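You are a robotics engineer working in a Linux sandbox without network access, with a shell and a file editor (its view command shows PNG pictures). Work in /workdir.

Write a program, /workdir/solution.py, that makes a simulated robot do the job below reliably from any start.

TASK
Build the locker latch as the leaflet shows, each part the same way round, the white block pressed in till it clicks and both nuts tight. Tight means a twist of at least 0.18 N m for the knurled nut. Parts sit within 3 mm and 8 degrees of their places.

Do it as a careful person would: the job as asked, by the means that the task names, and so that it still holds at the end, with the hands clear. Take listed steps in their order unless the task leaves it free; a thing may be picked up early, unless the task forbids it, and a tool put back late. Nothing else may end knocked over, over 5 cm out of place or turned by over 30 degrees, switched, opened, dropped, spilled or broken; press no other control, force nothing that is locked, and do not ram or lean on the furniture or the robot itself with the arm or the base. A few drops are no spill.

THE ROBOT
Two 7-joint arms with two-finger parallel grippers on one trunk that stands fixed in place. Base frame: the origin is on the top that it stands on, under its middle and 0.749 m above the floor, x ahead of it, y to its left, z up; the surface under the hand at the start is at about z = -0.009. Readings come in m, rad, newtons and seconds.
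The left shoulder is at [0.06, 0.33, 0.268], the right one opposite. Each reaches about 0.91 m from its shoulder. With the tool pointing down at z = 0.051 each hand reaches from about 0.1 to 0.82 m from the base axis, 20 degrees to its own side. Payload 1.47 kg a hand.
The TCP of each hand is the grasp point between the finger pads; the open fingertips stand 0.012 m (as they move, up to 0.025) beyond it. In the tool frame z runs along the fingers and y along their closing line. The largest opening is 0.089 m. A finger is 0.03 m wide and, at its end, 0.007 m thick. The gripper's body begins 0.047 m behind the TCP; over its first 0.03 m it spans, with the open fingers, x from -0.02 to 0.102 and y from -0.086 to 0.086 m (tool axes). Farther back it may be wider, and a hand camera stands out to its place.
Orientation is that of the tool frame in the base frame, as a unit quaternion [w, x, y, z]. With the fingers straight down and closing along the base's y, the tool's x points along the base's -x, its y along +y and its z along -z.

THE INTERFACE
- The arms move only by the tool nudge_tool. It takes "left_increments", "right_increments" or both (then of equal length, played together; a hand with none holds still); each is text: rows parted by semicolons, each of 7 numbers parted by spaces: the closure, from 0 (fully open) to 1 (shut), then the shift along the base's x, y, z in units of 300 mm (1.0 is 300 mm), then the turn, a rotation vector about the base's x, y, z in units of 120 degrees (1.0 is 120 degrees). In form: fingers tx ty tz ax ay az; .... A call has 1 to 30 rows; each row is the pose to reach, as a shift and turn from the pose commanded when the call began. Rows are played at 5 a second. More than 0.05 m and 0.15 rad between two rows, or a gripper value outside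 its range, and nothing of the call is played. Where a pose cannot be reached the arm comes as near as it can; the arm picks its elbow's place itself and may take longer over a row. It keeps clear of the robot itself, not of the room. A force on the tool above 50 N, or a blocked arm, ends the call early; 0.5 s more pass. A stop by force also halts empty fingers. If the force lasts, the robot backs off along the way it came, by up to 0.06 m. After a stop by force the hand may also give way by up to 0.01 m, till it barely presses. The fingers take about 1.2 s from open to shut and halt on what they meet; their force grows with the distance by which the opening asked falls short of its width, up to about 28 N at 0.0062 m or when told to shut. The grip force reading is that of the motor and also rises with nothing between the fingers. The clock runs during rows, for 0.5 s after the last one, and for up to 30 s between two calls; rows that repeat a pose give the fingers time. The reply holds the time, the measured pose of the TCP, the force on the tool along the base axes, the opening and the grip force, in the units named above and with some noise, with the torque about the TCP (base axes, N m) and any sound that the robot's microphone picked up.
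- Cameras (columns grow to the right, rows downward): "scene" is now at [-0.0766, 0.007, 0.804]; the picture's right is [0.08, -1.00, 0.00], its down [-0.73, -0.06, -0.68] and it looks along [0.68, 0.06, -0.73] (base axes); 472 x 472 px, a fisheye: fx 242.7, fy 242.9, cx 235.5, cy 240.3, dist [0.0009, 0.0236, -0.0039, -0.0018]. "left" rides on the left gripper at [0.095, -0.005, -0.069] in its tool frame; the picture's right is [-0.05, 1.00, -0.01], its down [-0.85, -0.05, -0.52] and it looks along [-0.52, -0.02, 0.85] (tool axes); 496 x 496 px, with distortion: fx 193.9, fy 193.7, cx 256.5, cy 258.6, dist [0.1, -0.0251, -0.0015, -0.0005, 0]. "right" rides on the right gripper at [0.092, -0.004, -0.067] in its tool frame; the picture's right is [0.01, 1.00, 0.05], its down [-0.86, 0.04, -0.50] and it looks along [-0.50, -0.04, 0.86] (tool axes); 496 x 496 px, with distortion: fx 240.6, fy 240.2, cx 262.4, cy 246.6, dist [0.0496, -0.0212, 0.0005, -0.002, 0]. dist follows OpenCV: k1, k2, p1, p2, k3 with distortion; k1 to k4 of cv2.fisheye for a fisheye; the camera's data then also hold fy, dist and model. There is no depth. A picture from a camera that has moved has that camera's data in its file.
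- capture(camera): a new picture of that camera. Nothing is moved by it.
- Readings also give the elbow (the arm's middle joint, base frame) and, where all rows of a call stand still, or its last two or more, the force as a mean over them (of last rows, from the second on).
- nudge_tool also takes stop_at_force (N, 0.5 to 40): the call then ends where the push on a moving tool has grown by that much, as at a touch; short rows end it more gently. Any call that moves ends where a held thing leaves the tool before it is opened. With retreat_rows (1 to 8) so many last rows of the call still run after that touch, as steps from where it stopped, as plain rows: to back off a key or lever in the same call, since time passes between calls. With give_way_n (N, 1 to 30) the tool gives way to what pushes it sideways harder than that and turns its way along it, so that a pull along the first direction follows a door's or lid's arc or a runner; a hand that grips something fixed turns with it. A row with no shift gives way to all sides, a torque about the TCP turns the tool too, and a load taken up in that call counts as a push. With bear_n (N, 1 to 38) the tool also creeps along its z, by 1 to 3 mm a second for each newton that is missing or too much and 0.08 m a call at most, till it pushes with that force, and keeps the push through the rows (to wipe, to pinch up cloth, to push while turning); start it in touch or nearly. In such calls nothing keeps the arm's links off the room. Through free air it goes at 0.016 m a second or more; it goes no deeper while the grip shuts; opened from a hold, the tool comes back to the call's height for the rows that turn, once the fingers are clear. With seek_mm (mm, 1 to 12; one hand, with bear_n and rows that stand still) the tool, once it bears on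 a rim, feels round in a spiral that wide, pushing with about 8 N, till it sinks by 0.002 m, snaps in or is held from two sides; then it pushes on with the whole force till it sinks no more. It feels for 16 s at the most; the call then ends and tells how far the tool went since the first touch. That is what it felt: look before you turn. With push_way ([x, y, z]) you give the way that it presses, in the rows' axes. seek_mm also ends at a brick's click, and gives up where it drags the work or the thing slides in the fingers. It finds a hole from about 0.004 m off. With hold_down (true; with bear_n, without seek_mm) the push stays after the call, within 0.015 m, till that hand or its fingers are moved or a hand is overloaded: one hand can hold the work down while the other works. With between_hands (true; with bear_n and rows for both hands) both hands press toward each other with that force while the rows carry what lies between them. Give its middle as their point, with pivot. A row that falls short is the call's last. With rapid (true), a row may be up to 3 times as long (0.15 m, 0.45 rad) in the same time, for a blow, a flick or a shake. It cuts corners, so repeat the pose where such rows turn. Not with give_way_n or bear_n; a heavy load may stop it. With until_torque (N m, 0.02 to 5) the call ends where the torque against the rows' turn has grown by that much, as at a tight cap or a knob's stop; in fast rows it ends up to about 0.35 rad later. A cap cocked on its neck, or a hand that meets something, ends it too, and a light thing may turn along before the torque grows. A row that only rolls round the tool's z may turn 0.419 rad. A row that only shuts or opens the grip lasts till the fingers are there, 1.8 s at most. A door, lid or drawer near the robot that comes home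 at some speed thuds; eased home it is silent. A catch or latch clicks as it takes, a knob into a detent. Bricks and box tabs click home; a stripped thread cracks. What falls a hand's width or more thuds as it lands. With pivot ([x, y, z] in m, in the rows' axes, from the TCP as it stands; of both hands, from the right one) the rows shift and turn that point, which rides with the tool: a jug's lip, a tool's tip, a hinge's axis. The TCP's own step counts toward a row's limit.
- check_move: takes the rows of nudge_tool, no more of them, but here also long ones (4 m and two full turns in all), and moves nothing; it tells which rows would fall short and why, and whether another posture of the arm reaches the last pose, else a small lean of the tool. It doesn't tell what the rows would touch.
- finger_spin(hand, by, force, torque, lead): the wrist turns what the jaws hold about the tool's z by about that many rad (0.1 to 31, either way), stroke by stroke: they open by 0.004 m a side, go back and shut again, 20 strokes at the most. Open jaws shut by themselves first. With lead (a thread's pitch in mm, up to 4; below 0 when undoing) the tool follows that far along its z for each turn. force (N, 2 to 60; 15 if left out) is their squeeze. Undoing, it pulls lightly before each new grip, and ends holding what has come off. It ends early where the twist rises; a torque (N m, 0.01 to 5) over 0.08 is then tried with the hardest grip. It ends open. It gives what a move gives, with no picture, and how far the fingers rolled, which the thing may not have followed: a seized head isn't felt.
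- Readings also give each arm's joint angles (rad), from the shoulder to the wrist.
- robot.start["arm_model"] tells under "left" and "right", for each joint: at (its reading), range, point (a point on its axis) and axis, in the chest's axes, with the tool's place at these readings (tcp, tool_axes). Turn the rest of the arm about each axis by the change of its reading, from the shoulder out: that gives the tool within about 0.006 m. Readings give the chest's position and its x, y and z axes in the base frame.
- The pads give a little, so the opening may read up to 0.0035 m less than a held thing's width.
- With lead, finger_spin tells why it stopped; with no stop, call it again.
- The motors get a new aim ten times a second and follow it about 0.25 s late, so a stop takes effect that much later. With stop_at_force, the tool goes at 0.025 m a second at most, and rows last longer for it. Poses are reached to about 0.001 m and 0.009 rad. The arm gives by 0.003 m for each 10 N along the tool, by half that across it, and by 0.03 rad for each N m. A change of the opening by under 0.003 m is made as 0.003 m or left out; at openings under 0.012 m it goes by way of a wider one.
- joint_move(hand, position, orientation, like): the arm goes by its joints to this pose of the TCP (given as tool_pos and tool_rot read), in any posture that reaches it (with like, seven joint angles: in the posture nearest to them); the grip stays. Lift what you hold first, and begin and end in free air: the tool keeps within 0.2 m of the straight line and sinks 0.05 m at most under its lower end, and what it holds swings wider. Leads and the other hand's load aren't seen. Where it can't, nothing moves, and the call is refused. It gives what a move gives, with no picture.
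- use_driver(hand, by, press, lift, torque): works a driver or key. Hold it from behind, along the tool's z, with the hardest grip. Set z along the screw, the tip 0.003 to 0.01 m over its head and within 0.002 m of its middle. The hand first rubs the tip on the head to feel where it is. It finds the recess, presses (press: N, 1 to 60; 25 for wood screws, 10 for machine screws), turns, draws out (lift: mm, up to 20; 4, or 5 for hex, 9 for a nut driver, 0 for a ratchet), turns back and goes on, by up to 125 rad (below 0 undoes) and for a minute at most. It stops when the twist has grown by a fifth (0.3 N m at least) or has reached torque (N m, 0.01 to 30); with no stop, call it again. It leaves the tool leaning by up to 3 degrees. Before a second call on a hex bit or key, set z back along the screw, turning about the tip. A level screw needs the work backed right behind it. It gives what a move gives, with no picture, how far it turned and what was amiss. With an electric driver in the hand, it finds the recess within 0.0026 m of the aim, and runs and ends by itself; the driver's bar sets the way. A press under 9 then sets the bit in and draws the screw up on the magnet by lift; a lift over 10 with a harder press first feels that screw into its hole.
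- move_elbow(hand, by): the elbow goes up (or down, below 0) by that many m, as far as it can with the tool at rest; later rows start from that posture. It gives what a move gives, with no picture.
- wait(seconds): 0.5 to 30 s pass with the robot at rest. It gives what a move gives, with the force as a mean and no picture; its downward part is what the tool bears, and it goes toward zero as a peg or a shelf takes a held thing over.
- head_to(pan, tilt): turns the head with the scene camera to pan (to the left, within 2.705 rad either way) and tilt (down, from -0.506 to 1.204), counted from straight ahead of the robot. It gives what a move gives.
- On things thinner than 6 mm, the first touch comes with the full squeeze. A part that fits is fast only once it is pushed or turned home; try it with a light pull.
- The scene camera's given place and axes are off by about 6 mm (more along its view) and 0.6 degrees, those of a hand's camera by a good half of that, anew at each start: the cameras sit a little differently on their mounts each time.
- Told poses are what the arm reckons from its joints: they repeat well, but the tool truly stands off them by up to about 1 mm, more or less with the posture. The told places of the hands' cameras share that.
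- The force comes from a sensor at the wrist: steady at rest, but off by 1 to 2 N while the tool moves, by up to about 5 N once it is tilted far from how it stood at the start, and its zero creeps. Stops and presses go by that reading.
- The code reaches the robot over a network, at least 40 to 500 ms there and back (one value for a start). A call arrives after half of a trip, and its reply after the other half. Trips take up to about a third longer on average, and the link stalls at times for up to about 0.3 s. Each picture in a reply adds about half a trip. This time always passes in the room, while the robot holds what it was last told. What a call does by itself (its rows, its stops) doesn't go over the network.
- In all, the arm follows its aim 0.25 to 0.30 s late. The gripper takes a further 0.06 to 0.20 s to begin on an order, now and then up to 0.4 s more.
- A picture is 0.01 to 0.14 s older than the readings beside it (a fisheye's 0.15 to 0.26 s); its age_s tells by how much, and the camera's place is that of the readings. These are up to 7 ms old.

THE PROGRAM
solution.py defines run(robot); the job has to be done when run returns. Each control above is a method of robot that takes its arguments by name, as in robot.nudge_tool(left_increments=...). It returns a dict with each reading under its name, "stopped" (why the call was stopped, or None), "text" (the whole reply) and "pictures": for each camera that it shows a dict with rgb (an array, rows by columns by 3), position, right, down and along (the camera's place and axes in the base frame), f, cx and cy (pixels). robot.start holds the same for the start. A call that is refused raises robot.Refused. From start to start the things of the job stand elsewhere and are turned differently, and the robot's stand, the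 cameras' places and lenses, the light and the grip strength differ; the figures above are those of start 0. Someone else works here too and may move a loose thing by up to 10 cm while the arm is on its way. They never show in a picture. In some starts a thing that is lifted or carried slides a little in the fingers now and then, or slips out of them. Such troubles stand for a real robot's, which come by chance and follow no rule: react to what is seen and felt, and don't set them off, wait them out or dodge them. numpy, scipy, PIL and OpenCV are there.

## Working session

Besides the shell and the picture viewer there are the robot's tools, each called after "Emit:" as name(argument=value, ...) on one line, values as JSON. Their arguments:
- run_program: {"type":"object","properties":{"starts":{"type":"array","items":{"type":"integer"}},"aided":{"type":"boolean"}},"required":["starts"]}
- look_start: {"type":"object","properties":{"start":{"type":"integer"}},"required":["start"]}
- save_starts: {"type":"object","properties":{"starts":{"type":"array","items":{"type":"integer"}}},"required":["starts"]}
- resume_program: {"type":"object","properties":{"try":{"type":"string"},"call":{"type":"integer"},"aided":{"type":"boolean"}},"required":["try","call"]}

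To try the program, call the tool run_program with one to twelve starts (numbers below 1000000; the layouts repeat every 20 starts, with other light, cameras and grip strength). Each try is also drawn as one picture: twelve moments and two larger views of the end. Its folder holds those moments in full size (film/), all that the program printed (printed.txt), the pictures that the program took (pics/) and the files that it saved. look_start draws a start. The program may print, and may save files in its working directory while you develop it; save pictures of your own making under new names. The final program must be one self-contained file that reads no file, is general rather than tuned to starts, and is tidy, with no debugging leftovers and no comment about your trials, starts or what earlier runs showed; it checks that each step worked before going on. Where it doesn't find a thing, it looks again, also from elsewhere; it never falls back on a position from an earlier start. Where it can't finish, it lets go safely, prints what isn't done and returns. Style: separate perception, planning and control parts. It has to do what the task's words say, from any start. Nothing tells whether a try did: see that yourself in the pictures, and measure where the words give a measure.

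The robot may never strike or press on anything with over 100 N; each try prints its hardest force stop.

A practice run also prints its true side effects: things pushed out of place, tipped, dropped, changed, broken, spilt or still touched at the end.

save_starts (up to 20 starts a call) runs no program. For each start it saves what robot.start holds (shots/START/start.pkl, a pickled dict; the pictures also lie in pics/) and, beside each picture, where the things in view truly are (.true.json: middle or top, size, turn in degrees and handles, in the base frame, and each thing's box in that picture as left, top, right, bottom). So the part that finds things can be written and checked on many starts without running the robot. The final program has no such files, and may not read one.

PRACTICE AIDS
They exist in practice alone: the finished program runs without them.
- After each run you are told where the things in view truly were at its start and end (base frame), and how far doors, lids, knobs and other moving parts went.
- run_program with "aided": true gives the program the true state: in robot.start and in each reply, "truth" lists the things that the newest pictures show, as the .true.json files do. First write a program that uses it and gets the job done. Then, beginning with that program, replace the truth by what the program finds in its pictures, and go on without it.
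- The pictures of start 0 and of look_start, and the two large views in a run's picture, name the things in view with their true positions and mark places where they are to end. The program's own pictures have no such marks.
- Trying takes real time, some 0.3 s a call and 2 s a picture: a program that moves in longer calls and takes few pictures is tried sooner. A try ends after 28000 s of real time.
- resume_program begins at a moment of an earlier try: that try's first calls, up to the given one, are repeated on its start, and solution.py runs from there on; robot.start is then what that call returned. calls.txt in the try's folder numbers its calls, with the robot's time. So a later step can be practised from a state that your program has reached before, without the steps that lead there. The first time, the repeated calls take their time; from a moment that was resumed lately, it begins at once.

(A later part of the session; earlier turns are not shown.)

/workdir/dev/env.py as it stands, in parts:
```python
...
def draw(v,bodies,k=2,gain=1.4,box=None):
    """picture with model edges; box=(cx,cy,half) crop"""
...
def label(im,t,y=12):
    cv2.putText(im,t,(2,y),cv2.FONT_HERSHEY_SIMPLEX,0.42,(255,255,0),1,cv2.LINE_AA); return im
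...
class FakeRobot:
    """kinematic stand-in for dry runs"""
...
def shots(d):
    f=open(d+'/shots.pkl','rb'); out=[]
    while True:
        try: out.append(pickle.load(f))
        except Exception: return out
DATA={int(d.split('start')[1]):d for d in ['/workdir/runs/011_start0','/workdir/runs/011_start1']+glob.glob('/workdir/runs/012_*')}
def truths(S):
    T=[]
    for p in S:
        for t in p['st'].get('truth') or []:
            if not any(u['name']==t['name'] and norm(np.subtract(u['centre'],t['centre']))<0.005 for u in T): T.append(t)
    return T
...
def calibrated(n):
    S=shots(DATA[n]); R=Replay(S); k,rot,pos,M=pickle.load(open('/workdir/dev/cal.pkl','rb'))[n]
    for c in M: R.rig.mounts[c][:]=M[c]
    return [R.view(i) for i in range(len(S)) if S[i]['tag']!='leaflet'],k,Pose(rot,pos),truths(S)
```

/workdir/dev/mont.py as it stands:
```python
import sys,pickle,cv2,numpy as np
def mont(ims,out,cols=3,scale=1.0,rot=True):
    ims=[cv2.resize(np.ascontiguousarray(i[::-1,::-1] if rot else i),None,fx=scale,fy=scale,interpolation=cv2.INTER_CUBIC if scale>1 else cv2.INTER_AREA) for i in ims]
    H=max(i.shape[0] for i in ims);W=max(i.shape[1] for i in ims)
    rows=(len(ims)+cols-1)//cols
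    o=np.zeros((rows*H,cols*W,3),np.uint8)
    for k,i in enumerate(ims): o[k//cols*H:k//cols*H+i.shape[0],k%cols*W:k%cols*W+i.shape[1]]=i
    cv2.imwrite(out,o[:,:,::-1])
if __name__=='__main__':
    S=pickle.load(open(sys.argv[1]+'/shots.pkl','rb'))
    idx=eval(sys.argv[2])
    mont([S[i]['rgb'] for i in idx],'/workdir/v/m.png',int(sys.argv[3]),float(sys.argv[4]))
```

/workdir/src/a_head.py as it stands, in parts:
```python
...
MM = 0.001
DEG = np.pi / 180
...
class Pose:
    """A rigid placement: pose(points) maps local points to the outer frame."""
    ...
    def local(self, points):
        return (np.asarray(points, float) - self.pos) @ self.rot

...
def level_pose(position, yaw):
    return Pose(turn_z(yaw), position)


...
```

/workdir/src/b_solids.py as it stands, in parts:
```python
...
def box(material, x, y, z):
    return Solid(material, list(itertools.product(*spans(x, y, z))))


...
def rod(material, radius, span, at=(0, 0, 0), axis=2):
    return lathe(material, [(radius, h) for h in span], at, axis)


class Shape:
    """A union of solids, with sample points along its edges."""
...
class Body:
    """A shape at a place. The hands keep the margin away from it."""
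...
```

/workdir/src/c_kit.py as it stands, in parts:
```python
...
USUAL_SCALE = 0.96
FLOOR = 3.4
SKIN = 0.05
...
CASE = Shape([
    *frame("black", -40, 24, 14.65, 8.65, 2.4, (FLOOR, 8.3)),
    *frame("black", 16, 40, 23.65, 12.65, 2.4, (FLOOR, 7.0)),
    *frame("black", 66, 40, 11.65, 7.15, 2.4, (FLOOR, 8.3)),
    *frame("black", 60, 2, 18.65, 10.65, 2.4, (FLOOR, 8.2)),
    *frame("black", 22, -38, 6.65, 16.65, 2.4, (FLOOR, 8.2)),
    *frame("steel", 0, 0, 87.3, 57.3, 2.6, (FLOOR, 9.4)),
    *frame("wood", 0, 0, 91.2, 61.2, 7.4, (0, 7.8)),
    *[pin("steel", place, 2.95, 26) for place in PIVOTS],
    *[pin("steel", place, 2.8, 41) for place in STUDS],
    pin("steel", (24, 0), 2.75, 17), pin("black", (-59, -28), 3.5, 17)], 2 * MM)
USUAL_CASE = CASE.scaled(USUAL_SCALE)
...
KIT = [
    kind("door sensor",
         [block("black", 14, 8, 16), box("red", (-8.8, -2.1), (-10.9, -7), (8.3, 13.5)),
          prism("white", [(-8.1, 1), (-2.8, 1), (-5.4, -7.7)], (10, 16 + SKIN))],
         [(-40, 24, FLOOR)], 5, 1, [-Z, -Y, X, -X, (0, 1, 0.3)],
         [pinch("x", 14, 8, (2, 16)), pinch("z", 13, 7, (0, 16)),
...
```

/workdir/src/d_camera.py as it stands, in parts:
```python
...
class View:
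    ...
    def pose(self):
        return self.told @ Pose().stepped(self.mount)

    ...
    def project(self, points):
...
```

```bash
cd /workdir && cat src/g_arm.py src/i_control.py
```

```text
# =============================================================================
# Planning: arm kinematics and routes
# =============================================================================

ROW_SHIFT = 0.045
ROW_TURN = 0.132
MOST_ROWS = 30


class Linkage:
    """The kinematics of one arm."""

    def __init__(self, model, chest):
        self.at, self.limits = np.array(model["at"]), np.array(model["range"])
        self.points, self.axes = chest(model["point"]), unit(model["axis"]) @ chest.rot.T
        u, _, vt = np.linalg.svd(np.array(model["tool_axes"]).T)
        self.tool = chest @ Pose(u @ vt, model["tcp"])
        self.shoulder, self.sense = self.points[0], np.sign(self.axes[0][2])

    def place(self, joints):
        """The tool's pose, and a point and the axis of each joint."""
        rot, pos = np.eye(3), np.zeros(3)
        points, axes = np.empty((7, 3)), np.empty((7, 3))
        for i in range(7):
            points[i], axes[i] = rot @ self.points[i] + pos, rot @ self.axes[i]
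            rot = rot @ turn(self.axes[i] * (joints[i] - self.at[i]))
            pos = points[i] - rot @ self.points[i]
        return Pose(rot, pos) @ self.tool, points, axes

    def limbs(self, joints):
        """Points along the arm from the shoulder to the flange."""
        _, points, axes = self.place(joints)
        bend = points[4] + axes[4] * (axes[4] @ (points[3] - points[4]))
        line = [points[0], points[3], bend, points[4], points[6]]
        return np.vstack([np.linspace(a, b, int(norm(b - a) / 0.05) + 2)
                          for a, b in zip(line, line[1:])])

    def solve(self, joints, goal, freedom=np.ones(7), steps=40):
        """The joints that reach a pose with the least change, or None."""
        joints = np.array(joints, float)
        for _ in range(steps):
            tool, points, axes = self.place(joints)
            error = tool.step_to(goal)
            if norm(error) < 5e-4:
                return joints
            slopes = np.vstack([np.cross(axes, tool.pos - points).T, axes.T]) * freedom
            change = slopes.T @ np.linalg.solve(slopes @ slopes.T + 1e-4 * np.eye(6), error)
            joints += change * min(1, 0.35 / max(np.abs(change).max(), 1e-9))
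        return None

    def slack(self, joints):
        """How far the nearest joint is from its end."""
        return float(np.minimum(joints - self.limits[:, 0], self.limits[:, 1] - joints).min())

    def strain(self, joints):
        """A cost for postures near a joint's end or with the wrist or the elbow straight."""
        return (4 * max(0.4 - self.slack(joints), 0) + 4 * max(0.35 - abs(joints[5]), 0)
                + 2 * max(0.9 - joints[3], 0) + 0.5 * abs(joints[2]) + (abs(joints[4]) > 2.2))

    def postures(self, goal):
        """Yields postures that reach a pose: the plain one, then with the elbow or wrist turned."""
        side = bearing(goal([0, 0, -0.25]) - self.shoulder)
        roll = self.sense * wrap(side - heading_of(goal))
        for swing, flip in ((0, 0), (0.7, 0), (-0.7, 0), (0, 1), (0.5, 1), (-0.5, 1)):
            seed = [self.sense * side - swing, 0, swing, 2.2, flip * np.pi,
                    0.94 - 1.88 * flip, roll + flip * np.pi]
            joints = self.solve(seed, goal, np.array([1, 1, 0, 1, 1, 1, 1]))
            if joints is not None:
                joints[::2] = wrap(joints[::2])
                if self.slack(joints) > 0.08:
                    yield joints

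    def follow(self, joints, poses):
        """The postures in which the arm would pass these poses, or None if it can't."""
        passed = []
        for pose in poses:
            reached = self.solve(joints, pose, steps=8)
            if (reached is None or np.abs(reached - joints).max() > 0.7
                    or self.slack(reached) < min(0.04, self.slack(joints))):
                return None
            joints = reached
            passed.append(joints)
        return passed

    def effort(self, joints, poses):
        """The worst strain on the way along these poses; infinite if it can't be gone."""
        passed = self.follow(joints, poses)
        return np.inf if passed is None else max(map(self.strain, [joints, *passed]))

    def best_posture(self, goal, then=()):
        """The least effort for reaching a pose and going on from it, and the posture for that."""
        best = np.inf, None
        for joints in self.postures(goal):
            best = min(best, (self.effort(joints, then), joints), key=lambda pair: pair[0])
            if best[0] < 0.4:
                break
        return best


def track(start, goal, laps=0, round_about=None, step=ROW_SHIFT):
    """Row poses from one tool pose to another, straight or in an arc round a point."""
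    swing = wrap(heading_of(goal) - heading_of(start)) + 2 * np.pi * laps
    lean = turn_vector(start.rot.T @ turn_z(-swing) @ goal.rot)
    centre, arc = np.zeros(3), 0.0
    if round_about is not None:
        centre = round_about
        arc = wrap(bearing(goal.pos - centre) - bearing(start.pos - centre))
    first, last = start.pos - centre, turn_z(-arc) @ (goal.pos - centre)
    length = norm(last - first) + abs(arc) * max(norm(first[:2]), norm(last[:2]))
    count = int(max(length / step, (abs(swing) + norm(lean)) / ROW_TURN)) + 1
    return [Pose(turn_z(swing * f) @ start.rot @ turn(lean * f),
                 centre + turn_z(arc * f) @ (first + (last - first) * f))
            for f in np.arange(1, count + 1) / count]


def at_least(pose, height):
    return pose.raised(max(height - pose.pos[2], 0))


@dataclass
class Space:
    """The room in which one arm moves, with its fingers so far open and perhaps a load."""
    linkage: Linkage
    obstacles: list
    opening: float
    load: Body = None

    def room(self, tool, limit=0.015):
        """The least gap between the hand with its load and anything else."""
        bodies = [gripper(tool, self.opening)]
        if self.load is not None:
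            bodies.append(Body(self.load.shape, tool @ self.load.pose))
        return min(body.gap(other, limit) for body in bodies for other in self.obstacles)

    def limbs_clear(self, joints):
        points = self.linkage.limbs(joints)
        points = points[np.linalg.norm(points - self.linkage.shoulder, axis=1) > 0.2]
        return all(body.distances(points, 0.06).min() > 0.05 for body in self.obstacles)

    def lifted_clear(self, tool, need=0.012):
        """The pose raised till it has room, or None."""
        for rise in np.arange(0, 0.25, 0.01):
            if self.room(tool.raised(rise)) >= need:
                return tool.raised(rise)
        return None

    def passable(self, poses, need):
        halves = [a.stepped(a.step_to(b) / 2) for a, b in zip(poses, poses[1:])]
        return all(self.room(pose) >= need for pose in poses + halves)

    def routes(self, start, joints, goal):
        """Yields clear ways to a pose, low ones first, each with the posture at its end."""
        need = min(self.room(start), self.room(goal)) - 0.004
        swing = wrap(heading_of(goal) - heading_of(start))
        top = max(start.pos[2], goal.pos[2])
        for laps, about in itertools.product((0, -np.sign(swing)), (None, self.linkage.shoulder)):
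            for height in [0, *(top + np.array([0, 0.015, 0.03, 0.06, 0.1, 0.16, 0.24]))]:
                stops = [at_least(start, height), at_least(goal, height)]
                poses = track(*stops, laps, about)
                if not self.passable(stops[:1] + poses, need):
                    continue
                if height > start.pos[2]:
                    poses = track(start, stops[0]) + stops[:1] + poses
                if height > goal.pos[2]:
                    poses = poses + stops[1:] + track(stops[1], goal)
                passed = self.linkage.follow(joints, poses)
                if passed and all(self.limbs_clear(posture) for posture in passed[::-3]):
                    yield poses, passed[-1]
                break

    def swing_clear(self, joints, posture):
        """Whether the arm can go straight by its joints from one posture to another."""
        return all(self.room(self.linkage.place(between)[0], 0.04) > 0.03 and self.limbs_clear(between)
                   for between in np.linspace(joints, posture, 25))


# =============================================================================
# Control: the arms
# =============================================================================

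WIDEST = 0.089


class Setback(Exception):
    """A step didn't go as planned."""


class Rig:
    """The robot with its latest readings."""

    def __init__(self, robot, scene):
        self.robot, self.scene, self.state = robot, scene, dict(robot.start)
        chest = Pose(np.array(self.state["chest axes"]).T, self.state["chest position"])
        self.arms = [Arm(self, hand, Linkage(self.state["arm_model"][hand], chest)) for hand in HANDS]
        self.mounts = {camera: np.zeros(6) for camera in (*HANDS, "scene")}

    def call(self, control, **arguments):
        try:
            reply = getattr(self.robot, control)(**arguments)
        except self.robot.Refused as refusal:
            note("refused", control, refusal)  # DEV
            raise Setback(f"{control} was refused: {refusal}") from refusal
        self.state.update(reply)
        trace(control, arguments, reply)  # DEV
        return reply

    def look(self, camera):
        """A new view, with the robot's own arms marked as hidden."""
        picture = self.call("capture", camera=camera)["pictures"][camera]
        keep(camera, picture, self.state)  # DEV
        hulls = [hull for body in ROBOT_STAND for hull in body.hulls()]
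        for arm in self.arms:
            own = gripper(arm.tool, arm.opening).hulls()
            hulls += own[2:] if arm.hand == camera else own
            hulls += [point + 0.085 * BALL for point in arm.linkage.limbs(arm.joints)
                      if norm(point - picture["position"]) > 0.25]
        return View(picture, self.mounts[camera], hulls)


class Arm:
    """One arm with its gripper and camera."""

    def __init__(self, rig, hand, linkage):
        self.rig, self.hand, self.linkage = rig, hand, linkage
        self.side = np.sign(linkage.shoulder[1])
        self.closure, self.load = 0.0, None
        self.rest = Pose(tool_axes(-self.side * 70 * DEG), [0.30, self.side * 0.45, 0.32])

    @property
    def tool(self):
        w, x, y, z = self.rig.state[f"{self.hand}_tool_rot"]
        return Pose(Rotation.from_quat([x, y, z, w]).as_matrix(), self.rig.state[f"{self.hand}_tool_pos"])

    @property
    def joints(self):
        return np.array(self.rig.state[f"{self.hand}_joint angles"])

    @property
    def opening(self):
        return self.rig.state[f"{self.hand}_opening"]

    @property
    def force(self):
        return np.array(self.rig.state[f"{self.hand}_force"])

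    @property
    def space(self):
        return Space(self.linkage, self.rig.scene.obstacles(), self.opening, self.load)

    def look(self):
        return self.rig.look(self.hand)

    def rows(self, poses):
        tool, rows, last = self.tool, [], np.zeros(3)
        for pose in poses:
            shift, spin = np.split(tool.step_to(pose), 2)
            last = min((spin + 2 * np.pi * k * unit(spin) for k in (0, -1, 1)), key=lambda v: norm(v - last))
            rows.append(" ".join(f"{v:.6f}" for v in (self.closure, *shift / 0.3, *last / (120 * DEG))))
        return {f"{self.hand}_increments": ";".join(rows)}

    def nudge(self, poses, **options):
        return self.rig.call("nudge_tool", **self.rows(poses), **options)

    def can_reach(self, poses):
        """Asks the robot whether it can pass these poses from where it is."""
        chosen = poses[::-(len(poses) // MOST_ROWS + 1)][::-1]
        return "fall short" not in self.rig.call("check_move", **self.rows(chosen))["text"]

    def play(self, poses):
        """Moves through free air along row poses and comes to rest."""
        poses = poses + poses[-1:]
        for chunk in np.array_split(np.arange(len(poses)), (len(poses) - 1) // int(np.pi / ROW_TURN) + 1):
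            rows = [poses[i] for i in chunk]
            stopped = self.nudge(rows)["stopped"]
            miss = self.tool.step_to(rows[-1])
            if stopped or norm(miss[:3]) > 0.015 or norm(miss[3:]) > 0.06:
                raise Setback(f"the {self.hand} arm fell short: {stopped}")

    def glide(self, goal, step=0.02):
        self.play(track(self.tool, goal, step=step))

    def set_opening(self, width):
        self.closure = float(np.clip(1 - width / WIDEST, 0, 1))
        self.nudge([self.tool] * 2)

    def travel(self, goal, then=()):
        """Goes to a pose in free air, in a posture from which the poses `then` can be passed."""
        least, posture = self.linkage.best_posture(goal, then)
        if posture is None:
            raise Setback(f"the {self.hand} arm doesn't reach there")
        for poses, reached in self.space.routes(self.tool, self.joints, goal):
            if self.linkage.effort(reached, then) < least + 0.6 and self.can_reach(poses):
                self.play(poses)
                note("   drift", self.joints - reached) if np.abs(self.joints - reached).max() > 0.3 else None  # DEV
                if self.linkage.effort(self.joints, then) < least + 1.0:
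                    return
                break
        note("swing", self.hand, self.joints, posture)  # DEV
        self.swing(goal, posture)

    def swing(self, goal, posture):
        """Changes the posture by a joint move, well above the work."""
        space = self.space
        for height in (0.2, 0.28, 0.36):
            rise = track(self.tool, at_least(self.tool, height))
            above = at_least(goal, height)
            first = self.linkage.follow(self.joints, rise)
            last = self.linkage.follow(posture, track(self.linkage.place(posture)[0], above))
            if first and last and space.swing_clear(first[-1], last[-1]):
                if self.tool.pos[2] < height - 0.01:
                    self.play(rise)
                x, y, z, w = Rotation.from_matrix(above.rot).as_quat().tolist()
                self.rig.call("joint_move", hand=self.hand, position=above.pos.tolist(),
                              orientation=[w, x, y, z], like=last[-1].tolist())
                self.glide(goal, ROW_SHIFT)
                return
        raise Setback(f"the {self.hand} arm has no clear way there")

    def park(self):
        if norm(self.tool.pos - self.rest.pos) > 0.02:
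            self.travel(self.rest)
```

```bash
cd /workdir && cat dev/env.py dev/collect.py dev/devhead.py dev/build.py dev/t_cal.py
```

```text
import sys,pickle,glob,time,os,json
sys.path.insert(0,'/workdir/dev')
from mont import mont
def note(*a): print(*a)
def keep(*a,**k): pass
for _f in sorted(glob.glob('/workdir/src/*.py')): exec(compile(open(_f).read(),_f,'exec'))
np.set_printoptions(precision=2,suppress=True,linewidth=190)
def qpose(st,h):
    q=st[h+'_tool_rot']; return Pose(Rotation.from_quat(list(q[1:])+[q[0]]).as_matrix(),st[h+'_tool_pos'])
def draw(v,bodies,k=2,gain=1.4,box=None):
    """picture with model edges; box=(cx,cy,half) crop"""
    if box is None: n=int(v.rgb.shape[0]*k); A=np.array([[k,0,(k-1)/2],[0,k,(k-1)/2]],float)
    else: n=k; k=n/(2*box[2]); A=np.array([[k,0,n/2-k*box[0]],[0,k,n/2-k*box[1]]])
    im=np.clip(cv2.warpAffine(np.float32(v.rgb),A,(n,n),flags=cv2.INTER_CUBIC)*gain,0,255).astype(np.uint8)
    for b in bodies:
        i,_=b.shape.visible_edges(b.pose.local(v.pose.pos)); w=b.pose(b.shape.points[i]); w=w[v.pose.local(w)[:,2]>0.005]
        for p in (v.project(w)*k+A[:,2]).clip(-100,5000): cv2.circle(im,(int(p[0]*16),int(p[1]*16)),10,(255,0,255),-1,cv2.LINE_AA,4)
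    return im
def around(v,b,n=240,gain=1.4,more=(),pad=1.2):
    al=v.project(b.corners).clip(0,496); lo,hi=al.min(0),al.max(0); c=(lo+hi)/2
    return draw(v,[b,*more],n,gain,(c[0],c[1],(hi-lo).max()/2*pad+4))
def label(im,t,y=12):
    cv2.putText(im,t,(2,y),cv2.FONT_HERSHEY_SIMPLEX,0.42,(255,255,0),1,cv2.LINE_AA); return im
def load(run):
    d=glob.glob(f'/workdir/runs/{run}_*' if isinstance(run,str) else f'/workdir/runs/{run:03d}_*')[0]; f=open(d+'/shots.pkl','rb'); out=[]
    while True:
        try: out.append(pickle.load(f))
        except Exception: return out
def trace(*a): pass
def tag(t): pass
class FakeRobot:
    """kinematic stand-in for dry runs"""
    class Refused(Exception): pass
    def __init__(s,n):
        s.start=pickle.load(open(f'/workdir/shots/{n}/start.pkl','rb')); s.start['truth']=[]
        for c in ('scene','left','right'):
            for t in json.load(open(f'/workdir/shots/{n}/pics/000_{c}.true.json'))['things']:
                if not any(u['name']==t['name'] and u['centre']==t['centre'] for u in s.start['truth']): s.start['truth'].append(t)
        s.st=dict(s.start); s.st['stopped']=None; s.st['text']=''; s.L={h:Linkage(s.start['arm_model'][h],Pose(pos=s.start['chest position'])) for h in HANDS}; s.jm=0
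    def put(s,h,q):
        t=s.L[h].place(q)[0]; x,y,z,w=Rotation.from_matrix(t.rot).as_quat(); s.st.update({h+'_joint angles':list(q),h+'_tool_pos':list(t.pos),h+'_tool_rot':[w,x,y,z]})
    def nudge_tool(s,**k):
        h='left' if 'left_increments' in k else 'right'; R=np.array([r.split() for r in k[h+'_increments'].split(';')],float); t=qpose(s.st,h); assert len(R)<=30
        P=[t.stepped(r[1:]*np.repeat([.3,120*DEG],3)) for r in R]; q=np.array(s.st[h+'_joint angles'])
        for a,b in zip([t]+P,P):
            d=a.step_to(b); assert norm(d[:3])<=.05 and norm(d[3:])<=.15,d; q2=s.L[h].solve(q,b); q=q2 if q2 is not None else (print('IKFAIL',q,b.pos),q)[1]
        s.put(h,q); s.st[h+'_opening']=(1-R[-1,0])*.089; s.st['t']+=len(R)*.2+.8; return s.st
    def joint_move(s,hand,position,orientation,like): s.put(hand,np.array(like)); s.st['t']+=5; s.jm+=1; return s.st
    def check_move(s,**k): return s.st
    capture=head_to=wait=check_move
def shots(d):
    f=open(d+'/shots.pkl','rb'); out=[]
    while True:
        try: out.append(pickle.load(f))
        except Exception: return out
DATA={int(d.split('start')[1]):d for d in ['/workdir/runs/011_start0','/workdir/runs/011_start1']+glob.glob('/workdir/runs/012_*')}
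def truths(S):
    T=[]
    for p in S:
        for t in p['st'].get('truth') or []:
            if not any(u['name']==t['name'] and norm(np.subtract(u['centre'],t['centre']))<0.005 for u in T): T.append(t)
    return T
class Replay:
    class Refused(Exception): pass
    def __init__(s,S): s.S=S; s.start=dict(S[0]['st']); s.rig=Rig(s,None)
    def capture(s,camera): return dict(s.p['st'],pictures={camera:s.p})
    def view(s,i):
        s.p=s.S[i]; v=s.rig.look(s.p['cam']); v.tag=s.p['tag']; v.cam=s.p['cam']; v.i=i; return v
def calibrated(n):
    S=shots(DATA[n]); R=Replay(S); k,rot,pos,M=pickle.load(open('/workdir/dev/cal.pkl','rb'))[n]
    for c in M: R.rig.mounts[c][:]=M[c]
    return [R.view(i) for i in range(len(S)) if S[i]['tag']!='leaflet'],k,Pose(rot,pos),truths(S)
class FakeScene:
    def __init__(s,truth):
        T={t['name']:t for t in truth}; s.T=T
        L=T['leaflet']; z=L['foot_top_z'][0]
        leaf=Body(Shape([tiers('plain',(210,(-97,97),0),(210,(50,97),265))],8*MM),level_pose([*L['centre'][:2],z],L['yaw']*DEG),0.01)
        s.bodies=[leaf,*ROBOT_STAND,Body(Shape([box('plain',900,900,(-50,55))],0.2),Pose(pos=(0,0,z)))]
    def obstacles(s): return s.bodies
def eye_at(arm,eye,heading,tilt):
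    rot=tool_axes(heading,tilt); return Pose(rot,eye-rot@[0.093,0,-0.068])
def run(robot):
    scene=FakeScene(robot.start['truth']); rig=Rig(robot,scene)
    for arm in sorted(rig.arms,key=lambda a:norm(a.tool.pos-a.rest.pos)): arm.park()
    rig.call('head_to',pan=0.0,tilt=1.1); rig.call('wait',seconds=0.5); tag('head'); c=spot_case(rig.look('scene')).pos
    for arm in rig.arms:
        side=bearing(c-arm.linkage.shoulder)
        def visit(pose,t):
            pose=arm.space.lifted_clear(pose)
            try: arm.travel(pose); tag(t); arm.look(); note(t,arm.hand,pose.pos,arm.joints,arm.tool.step_to(pose)*1000)
            except Setback as e: note('SETBACK',t,pose.pos,e)
        for rel,tilts in ((-140,(8,0,-10)),(-85,(30,15,0)),(-30,(-10,0,15)),(25,(15,0)),(85,(30,15,0)),(140,(0,10,-10))):
            def st(tilt):
                h=side+arm.side*rel*DEG; lean=(30-tilt)*DEG
                return eye_at(arm,c+0.185*(flat(h)*np.sin(lean)+UP*np.cos(lean)),h,tilt*DEG)
            k=np.argmin([arm.linkage.best_posture(st(t))[0]+0.3*i+9*(arm.space.room(st(t))<0.012) for i,t in enumerate(tilts)])
            visit(st(tilts[k]),'calib')
        for r,az,rel,tilt in ((0.31,-62,-80,22),(0.48,-38,-100,15),(0.46,-12,-110,15),(0.30,-15,-100,20),(0.30,35,-100,20),(0.46,18,-110,18)):
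            p=arm.linkage.shoulder+r*flat(arm.side*az*DEG); p[2]=0.17
            visit(Pose(tool_axes(arm.side*(az+rel)*DEG,tilt*DEG),p),'survey')
        if arm.hand=='right':
            L=scene.bodies[0].pose; visit(eye_at(arm,L([0,-0.19,0.27]),L.yaw-np.pi/2,-22*DEG),'leaflet')
        arm.park()

import pickle as _pk, time as _time, traceback as _tb
_LOG = open("log.txt", "w"); _SHOTS = open("shots.pkl", "wb"); _ST = {"calls": 0, "shots": 0, "t": 0, "tag": "", "t0": _time.time()}
np.set_printoptions(precision=2, suppress=True, linewidth=200)
def note(*a):
    print("[%d c%d s%d r%d]" % (_ST["t"], _ST["calls"], _ST["shots"], _time.time() - _ST["t0"]), *[("%.4g" % x if isinstance(x, float) else x) for x in a], file=_LOG); _LOG.flush()
def tag(t): _ST["tag"] = t
def trace(control, arguments, reply):
    _ST["calls"] += 1; _ST["t"] = reply.get("t", _ST["t"])
    known = ("_tool_pos", "_tool_rot", "_force", "_wrist_torque", "_opening", "joint angles", "_elbow", "chest position", "chest axes", "head pan, tilt", "pictures", "truth", "text", "mean force", "tool's z of", "every row is in reach", "taken")
    extra = {k: v for k, v in reply.items() if k != "t" and not k.endswith(known) and v is not None}
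    if extra or control not in ("nudge_tool", "capture", "check_move", "wait"):
        note("   >", control, {k: (np.round(v, 2) if isinstance(v, list) else v) for k, v in arguments.items() if "increments" not in k and k not in ("orientation", "like")}, str(extra).replace("the force on the tool changed by as much as was asked; the commanded pose now lies on the row's line, as far along as the tool got", "force")[:420])
def keep(camera, picture, state):
    p = dict(picture); p["cam"] = camera; p["tag"] = _ST["tag"]; p["call"] = _ST["calls"]
    p["st"] = {k: v for k, v in state.items() if k not in ("pictures", "text")}
    _pk.dump(p, _SHOTS); _SHOTS.flush(); _ST["shots"] += 1
"""build.py [final] [extra files...]: concatenates src into solution.py"""
import sys,glob
args=sys.argv[1:]; final='final' in args
parts=[open(f).read() for f in sorted(glob.glob('/workdir/src/*.py'))]
if final: text=''.join(l for l in ''.join(parts).splitlines(True) if '# DEV' not in l)
else: text=parts[0]+open('/workdir/dev/devhead.py').read()+''.join(parts[1:])+''.join('\n\n'+open(a).read() for a in args)
compile(text,'solution.py','exec'); open('/workdir/solution.py','w').write(text); print(len(text.splitlines()),'lines')
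exec(open('/workdir/dev/env.py').read())
sup=[]
def note(*a):
    if 'case in' in a[0]: sup.append(a[-1])
    else: print('  ',*a[2:])
CAL={}
for n in sorted(DATA):
    S=shots(DATA[n]); R=Replay(S); t=time.time(); V=[R.view(i) for i in range(len(S)) if S[i]['tag'] in('head','calib','survey')]; sup.clear()
    rough=spot_case(V[0]); sg=[(v,p) for v in V[1:] if norm(v.pose.pos-rough.pos)<0.34 and v.sees(v.project(rough(CASE.corners))).mean()>0.5 for p in [case_in_view(v,rough)] if p]
    k,P=calibrate(sg); T={t['name']:t for t in truths(S)}; C=T['latch case']
    print(n,len(sg),'sup %.2f %.2f'%(min(sup),max(sup)),'scale err %.4f'%(k-T['latch kit board']['size'][0]/.78),(P.pos-[*C['centre'][:2],C['foot_top_z'][0]])*1000,round(P.yaw/DEG-C['yaw'],1),round(time.time()-t),len(truths(S)))
    CAL[n]=(k,P.rot,P.pos,R.rig.mounts)
pickle.dump(CAL,open('/workdir/dev/cal.pkl','wb'))
```

```bash
cd /workdir && cat > /tmp/a.py <<'E'
exec(open('/workdir/dev/env.py').read())
V,k,C,T=calibrated(0)
print(k,C.pos,C.yaw/DEG,len(V))
for t in T: print({a:b for a,b in t.items() if a not in('box',)})
E
python3 /tmp/a.py; ls runs; ls runs/012_start2; head -c 2500 runs/012_start2/printed.txt
```

```text
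0.9524195955605794 [0.31 0.13 0.  ] -103.28345433689067 25
{'name': 'brass bush', 'centre': [0.204, 0.284, 0.0], 'size': [0.017, 0.017, 0.018], 'yaw': 74.0, 'tilt': 0, 'foot_top_z': [-0.009, 0.009]}
{'name': 'brass bush', 'centre': [0.285, 0.428, 0.011], 'size': [0.017, 0.017, 0.018], 'yaw': -47.0, 'tilt': 0, 'foot_top_z': [0.002, 0.02]}
{'name': 'latch claw', 'centre': [0.1, 0.043, -0.003], 'size': [0.052, 0.026, 0.012], 'yaw': 131.0, 'tilt': 0, 'foot_top_z': [-0.009, 0.002]}
{'name': 'latch pawl', 'centre': [0.403, 0.462, 0.008], 'size': [0.044, 0.031, 0.012], 'yaw': 176.0, 'tilt': 0, 'foot_top_z': [0.002, 0.014]}
{'name': 'solenoid', 'centre': [0.475, 0.337, 0.012], 'size': [0.043, 0.019, 0.019], 'yaw': 82.0, 'tilt': 0, 'foot_top_z': [0.002, 0.021]}
{'name': 'door sensor', 'centre': [0.497, 0.277, 0.01], 'size': [0.027, 0.018, 0.015], 'yaw': -97.0, 'tilt': 0, 'foot_top_z': [0.002, 0.017]}
{'name': 'door ejector', 'centre': [0.212, 0.345, -0.002], 'size': [0.011, 0.04, 0.015], 'yaw': 89.0, 'tilt': 0, 'foot_top_z': [-0.009, 0.006]}
{'name': 'relay circuit', 'centre': [0.525, 0.452, 0.011], 'size': [0.044, 0.023, 0.018], 'yaw': -5.0, 'tilt': 0, 'foot_top_z': [0.002, 0.02]}
{'name': 'spacer', 'centre': [0.227, 0.027, 0.013], 'size': [0.013, 0.013, 0.022], 'yaw': 116.0, 'tilt': 0, 'foot_top_z': [0.002, 0.024]}
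{'name': 'latch cover', 'centre': [0.346, -0.104, 0.02], 'size': [0.172, 0.115, 0.021], 'yaw': 79.0, 'tilt': 0, 'foot_top_z': [0.01, 0.031]}
{'name': 'terminal block', 'centre': [0.047, 0.08, -0.003], 'size': [0.021, 0.012, 0.018], 'yaw': 94.0, 'tilt': 90, 'foot_top_z': [-0.009, 0.003]}
{'name': 'knurled nut', 'centre': [0.114, -0.09, -0.002], 'size': [0.025, 0.025, 0.014], 'yaw': 55.0, 'tilt': 0, 'foot_top_z': [-0.009, 0.005]}
{'name': 'knurled nut', 'centre': [0.235, -0.143, 0.009], 'size': [0.025, 0.025, 0.014], 'yaw': 81.0, 'tilt': 0, 'foot_top_z': [0.002, 0.017]}
{'name': 'red t-shirt', 'centre': [0.512, 0.599, 0.027], 'corners': [[0.407, 0.629, 0.002], [0.54, 0.499, 0.003], [0.633, 0.559, -0.004], [0.439, 0.687, 0.0]], 'top_z': 0.107, 'own_corners': [[0.448, 0.621, -0.004], [0.506, 0.6, -0.004], [0.525, 0.503, -0.002], [0.471, 0.673, -0.005]], 'lies_open': 0.19, 'neck': [0.606, 0.552, -0.004]}
{'name': 'returns basket', 'centre': [0.519, 0.589, 0.021], 'size': [0.175, 0.294, 0.06], 'yaw': -103.0, 'tilt': 0, 'foot_top_z': [-0.009, 0.051]}
{'name': 'latch case', 'centre': [0.307, 0.125, 0.022], 'size': [0.172, 0.115, 0.039], 'yaw': -103.0, 'tilt': 0, 'foot_top_z': [0.002, 0.041]}
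{'name': 'latch kit board', 'centre': [0.34, 0.117, 0.0], 'size': [0.745, 0.286, 0.019], 'yaw': -103.0, 'tilt': 0, 'foot_top_z': [-0.009, 0.01]}
{'name': 'leaflet', 'centre': [0.602, 0.055, 0.123], 'size': [0.42, 0.193, 0.265], 'yaw': -103.0, 'tilt': 0, 'foot_top_z': [-0.009, 0.256]}
{'name': 'spacer', 'centre': [0.175, -0.161, 0.013], 'size': [0.013, 0.013, 0.022], 'yaw': 69.0, 'tilt': 0, 'foot_top_z': [0.002, 0.024]}
002_start2
003_start0
004_start4
006_start24
007_start24
008_start24
009_start24
010_start0
010_start1
010_start2
010_start3
011_start0
011_start1
011_start16
012_start10
012_start11
012_start13
012_start14
012_start16
012_start17
012_start18
012_start2
012_start3
012_start4
012_start5
012_start8
calls.txt
film
film.png
log.txt
pics
printed.txt
shots.pkl
solution.py
```

View /workdir/start0/pics/000_scene.png

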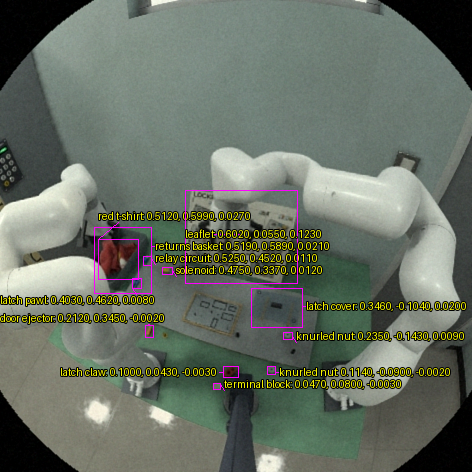

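```bash
cd /workdir && cat > /tmp/a.py <<'E'
exec(open('/workdir/dev/env.py').read())
V,k,C,T=calibrated(0)
ims=[label(np.clip(v.rgb*1.2,0,255).astype(np.uint8).copy(),f'{v.i} {v.tag} {v.cam}') for v in V if v.tag=='survey']
mont(ims,'/workdir/v/a.png',4,1.0)
# all parts in all layouts in the case frame
for n in range(20):
    T=FakeRobot(n).start['truth'] if n not in DATA else truths(shots(DATA[n]))
    B=[t for t in T if t['name']=='latch kit board'][0]; P=level_pose(B['centre'],B['yaw']*DEG)@Pose(pos=(0,-0.0335,0))
    pts=np.array([P.local(t['centre']) for t in T if t['name'] in [k.name for k in KIT]])*1000
    print(n,len(pts),'case',(P.pos*1000).round(),B['yaw'],'x',pts[:,0].min().round(),pts[:,0].max().round(),'y',pts[:,1].min().round(),pts[:,1].max().round(), 'cover',[(P.local(t['centre'])*1000).round() for t in T if t['name']=='latch cover'],[round(t['yaw']-B['yaw']) for t in T if t['name']=='latch cover'],'basket',[(P.local(t['centre'])*1000).round() for t in T if t['name']=='returns basket'])
E
python3 /tmp/a.py
```

```text
0 14 case [307. 125.   0.] -103.0 x -368.0 308.0 y -244.0 150.0 cover [array([214.,  89.,  20.])] [182] basket [array([-500.,  102.,   21.])]
1 14 case [329. 109.   1.] -98.0 x -333.0 350.0 y -173.0 157.0 cover [array([228.,  91.,  19.])] [167] basket [array([-500.,   95.,   21.])]
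2 14 case [339.   7.   1.] -97.0 x -367.0 414.0 y -259.0 176.0 cover [array([235.,  83.,  20.])] [173] basket [array([-500.,   96.,   25.])]
3 14 case [337.   7.   0.] -97.0 x -345.0 388.0 y -197.0 163.0 cover [array([218.,  72.,  21.])] [89] basket [array([-499.,  103.,   23.])]
4 14 case [330. -25.   1.] -84.0 x -332.0 340.0 y -156.0 166.0 cover [array([229.,  90.,  21.])] [170] basket [array([-500.,   98.,   23.])]
5 14 case [308. 115.   5.] -103.0 x -361.0 364.0 y -171.0 121.0 cover [array([211.,  94.,  20.])] [185] basket [array([-500.,  101.,   25.])]
6 11 case [337.  76.   8.] -105.0 x -330.0 381.0 y -161.0 153.0 cover [array([209.,  77.,  20.])] [173] basket [array([-500.,   96.,   25.])]
7 11 case [311.  -8.   3.] -87.0 x -355.0 317.0 y -172.0 170.0 cover [array([207.,  83.,  20.])] [176] basket [array([-500.,   96.,   22.])]
8 14 case [ 326. -136.    6.] -77.0 x -350.0 361.0 y -134.0 135.0 cover [array([202.,  83.,  20.])] [185] basket [array([-500.,  102.,   25.])]
9 9 case [288.  35.   6.] -90.0 x -344.0 320.0 y -174.0 141.0 cover [array([214.,  87.,  20.])] [163] basket [array([-500.,  101.,   22.])]
10 14 case [297. 141.   0.] -123.0 x -381.0 372.0 y -172.0 158.0 cover [array([208.,  85.,  20.])] [171] basket [array([-500.,   94.,   23.])]
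11 14 case [325.  49.   1.] -85.0 x -345.0 333.0 y -136.0 149.0 cover [array([219.,  87.,  20.])] [194] basket [array([-500.,   98.,   25.])]
12 12 case [319.  -5.   2.] -80.0 x -352.0 302.0 y -231.0 177.0 cover [array([218.,  81.,  20.])] [186] basket []
13 14 case [313. 137.   0.] -104.0 x -364.0 402.0 y -163.0 125.0 cover [array([240.,  66.,  20.])] [180] basket [array([-500.,   96.,   25.])]
14 14 case [322. -24.   6.] -81.0 x -374.0 402.0 y -164.0 138.0 cover [array([218.,  84.,  19.])] [18] basket [array([-499.,  102.,   25.])]
15 11 case [299. -11.   4.] -85.0 x -363.0 303.0 y -149.0 145.0 cover [array([259.,  71.,  21.])] [167] basket [array([-499.,  102.,   24.])]
16 14 case [236.  32.   5.] -89.0 x -373.0 348.0 y -163.0 186.0 cover [array([198.,  84.,  19.])] [171] basket [array([-500.,   97.,   23.])]
17 14 case [313. 122.   3.] -104.0 x -329.0 263.0 y -161.0 163.0 cover [array([231.,  80.,  20.])] [185] basket [array([-500.,   94.,   22.])]
18 14 case [305. 119.   4.] -96.0 x -368.0 387.0 y -172.0 138.0 cover [array([232.,  87.,  21.])] [188] basket [array([-500.,   97.,   22.])]
19 11 case [331. 100.   6.] -101.0 x -329.0 417.0 y -158.0 163.0 cover [array([213.,  84.,  20.])] [175] basket [array([-500.,  100.,   23.])]
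```

View /workdir/v/a.png

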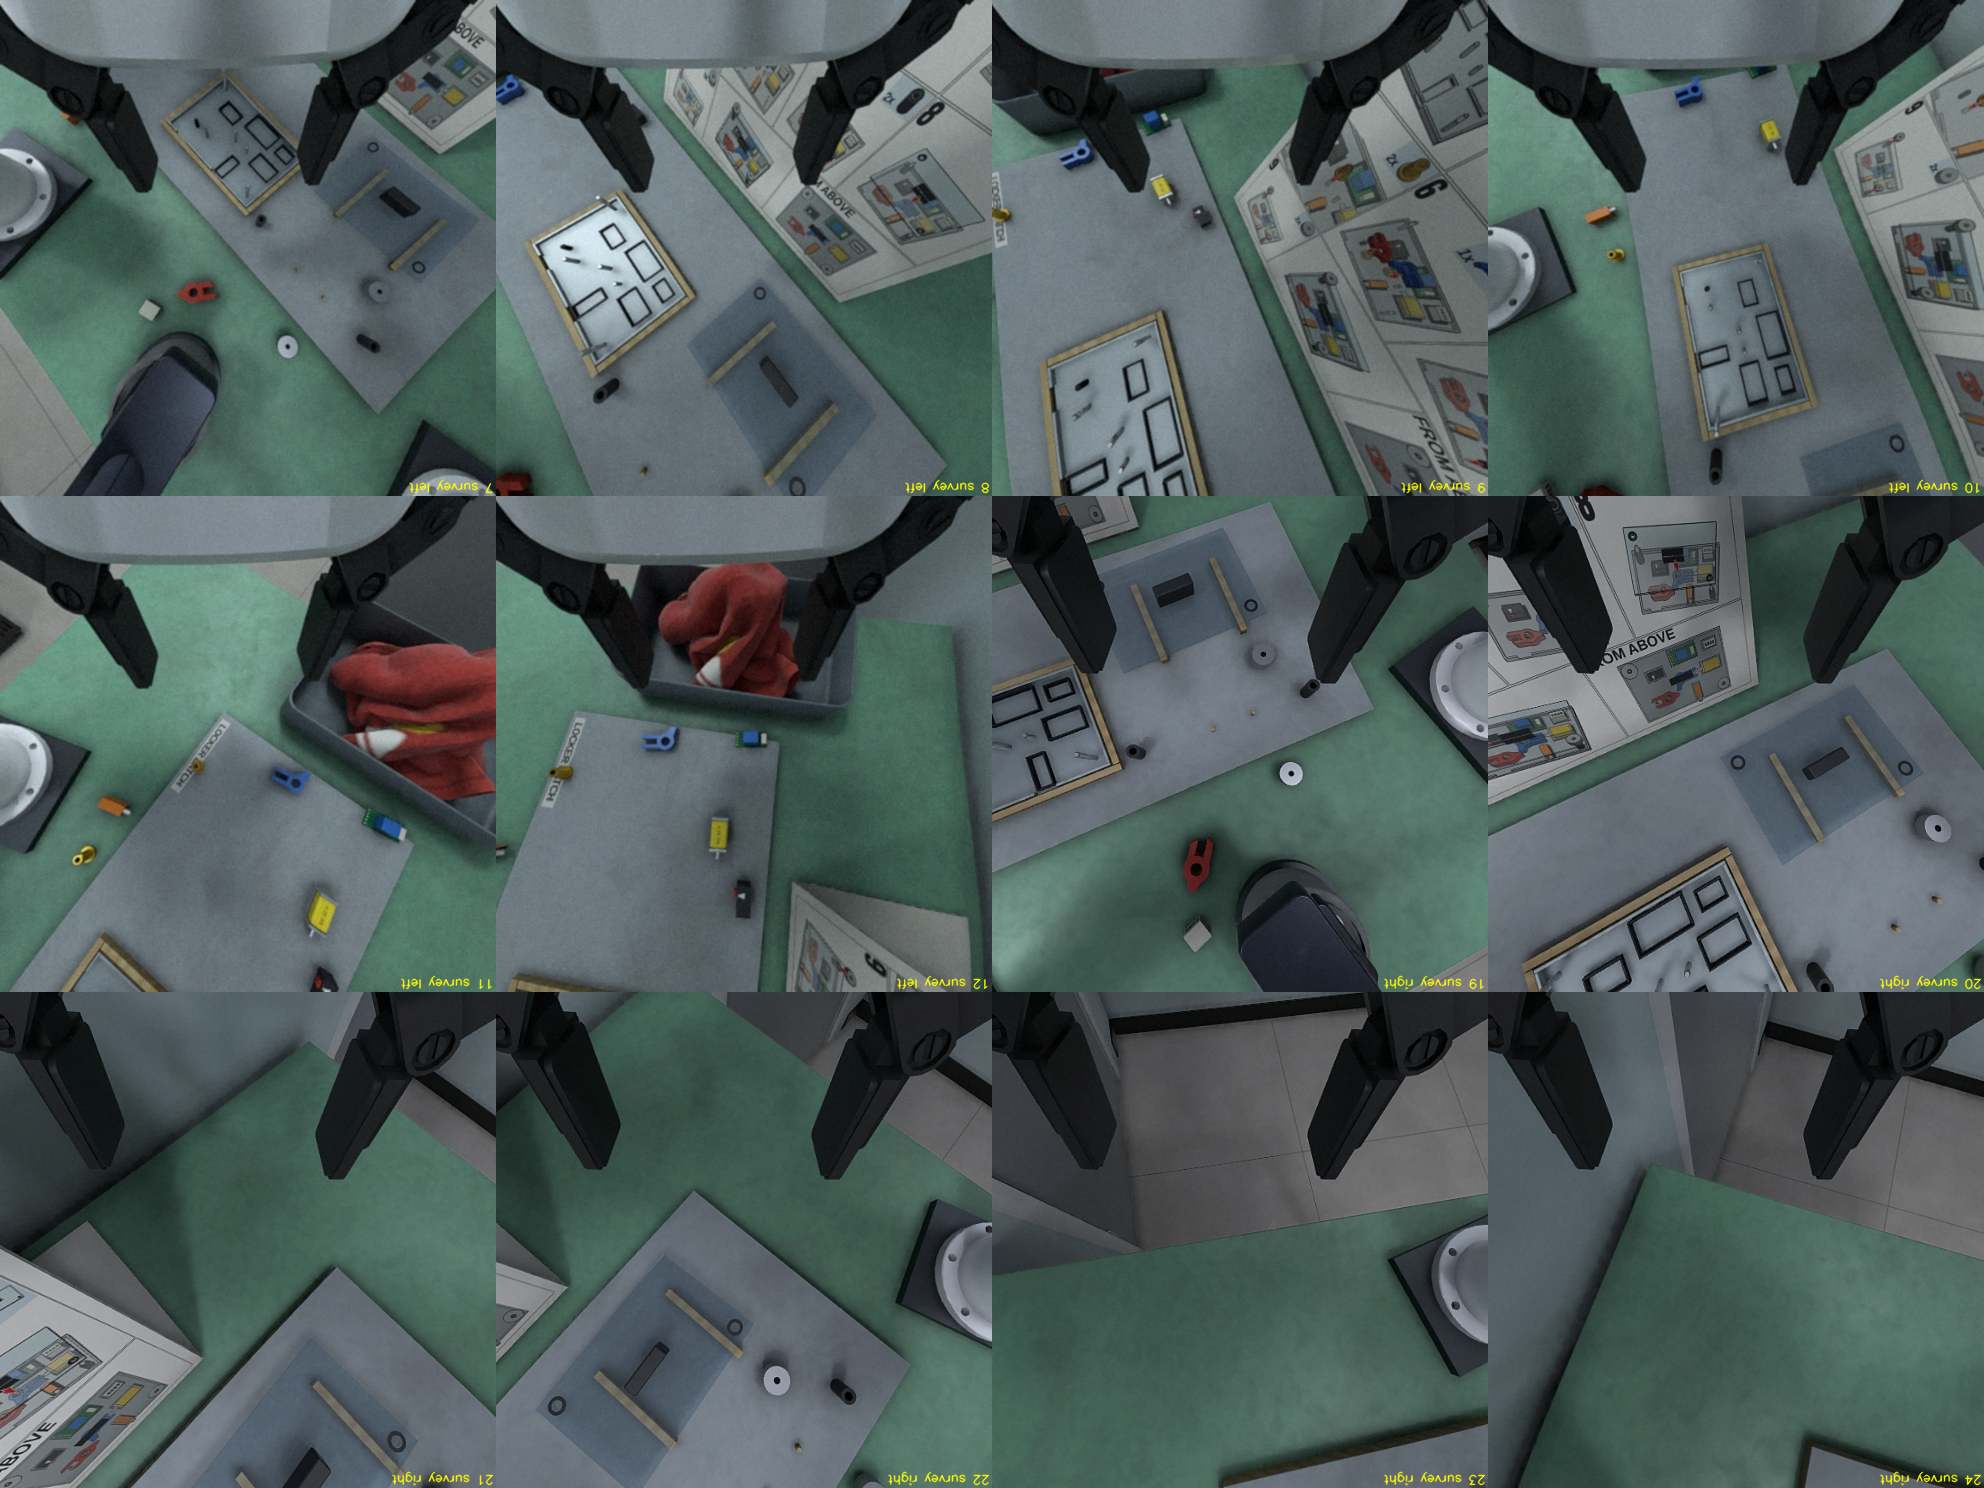

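```bash
cd /workdir && python3 - <<'E'
import re
p='src/c_kit.py'; s=open(p).read()
s=s.replace("FLOOR = 3.4","FLOOR = 4")
s=s.replace("(FLOOR, 8.3)","(FLOOR, 9)").replace("(FLOOR, 8.2)","(FLOOR, 9)").replace("(FLOOR, 7.0)","(FLOOR, 7.6)").replace("(FLOOR, 9.4)","(FLOOR, 10)").replace("(0, 7.8)","(0, 8.3)")
s=s.replace("2.95, 26)","2.95, 26.5)").replace("2.8, 41)","2.8, 41.3)").replace("2.75, 17)","2.75, 17.6)").replace("3.5, 17)","3.5, 17.6)")
open(p,'w').write(s)
E
python3 dev/t_cal.py 2>&1 | grep -v '^  '
cat > /tmp/a.py <<'E'
exec(open('/workdir/dev/env.py').read())
ims=[]
pole=Body(Shape([rod("plain", 56, (-9, 4), (-30, 0, 0)), box("plain",(-90,22),28,(60,150)), rod("plain", 22, (150, 600), (-70, 0, 0))],4*MM),Pose())
for n in (0,4,16):
    V,k,C,T=calibrated(n)
    W=[v for v in V if (lambda p:(p>40).all() and (p<456).all())(v.project(np.array([0,0,0.05])))]
    for v in W[:4]: ims.append(label(draw(v,[pole],1,2.0),f'{n} {v.i} {v.pose.pos.round(2)}'))
mont(ims,'/workdir/v/a.png',4,1.0,False)
E
python3 /tmp/a.py
```

```text
0 16 sup 0.71 0.89 scale err -0.0020 [ 0.43  0.1  -0.15] -0.3 7 19
1 17 sup 0.70 0.87 scale err -0.0013 [-0.54  0.12 -0.35] 0.4 7 19
2 18 sup 0.74 0.91 scale err 0.0003 [-0.58  0.68 -0.46] 0.3 7 19
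3 16 sup 0.67 0.89 scale err -0.0011 [-0.09 -0.56  0.77] -0.5 6 19
4 17 sup 0.69 0.86 scale err -0.0005 [-0.6  -0.86  0.17] 0.0 7 19
5 17 sup 0.69 0.88 scale err -0.0012 [ 0.88 -0.31 -0.04] -0.4 7 19
8 17 sup 0.45 0.89 scale err -0.0005 [-0.22  0.11  0.17] -0.3 7 19
10 17 sup 0.47 0.87 scale err -0.0014 [ 0.41 -0.44  0.1 ] 0.4 7 19
11 17 sup 0.58 0.89 scale err 0.0004 [-0.24  0.18 -0.73] -0.2 8 19
13 17 sup 0.71 0.88 scale err -0.0031 [-0.37 -0.29 -0.28] 0.1 8 19
14 17 sup 0.51 0.86 scale err -0.0008 [ 0.45  0.15 -0.33] -0.4 8 19
16 15 sup 0.55 0.88 scale err 0.0005 [ 0.06 -0.18  0.36] -0.0 7 19
17 16 sup 0.64 0.88 scale err -0.0030 [-0.44 -0.07  0.85] 0.4 8 19
18 17 sup 0.66 0.85 scale err -0.0012 [-0.55  0.57  0.73] 0.2 8 19
```

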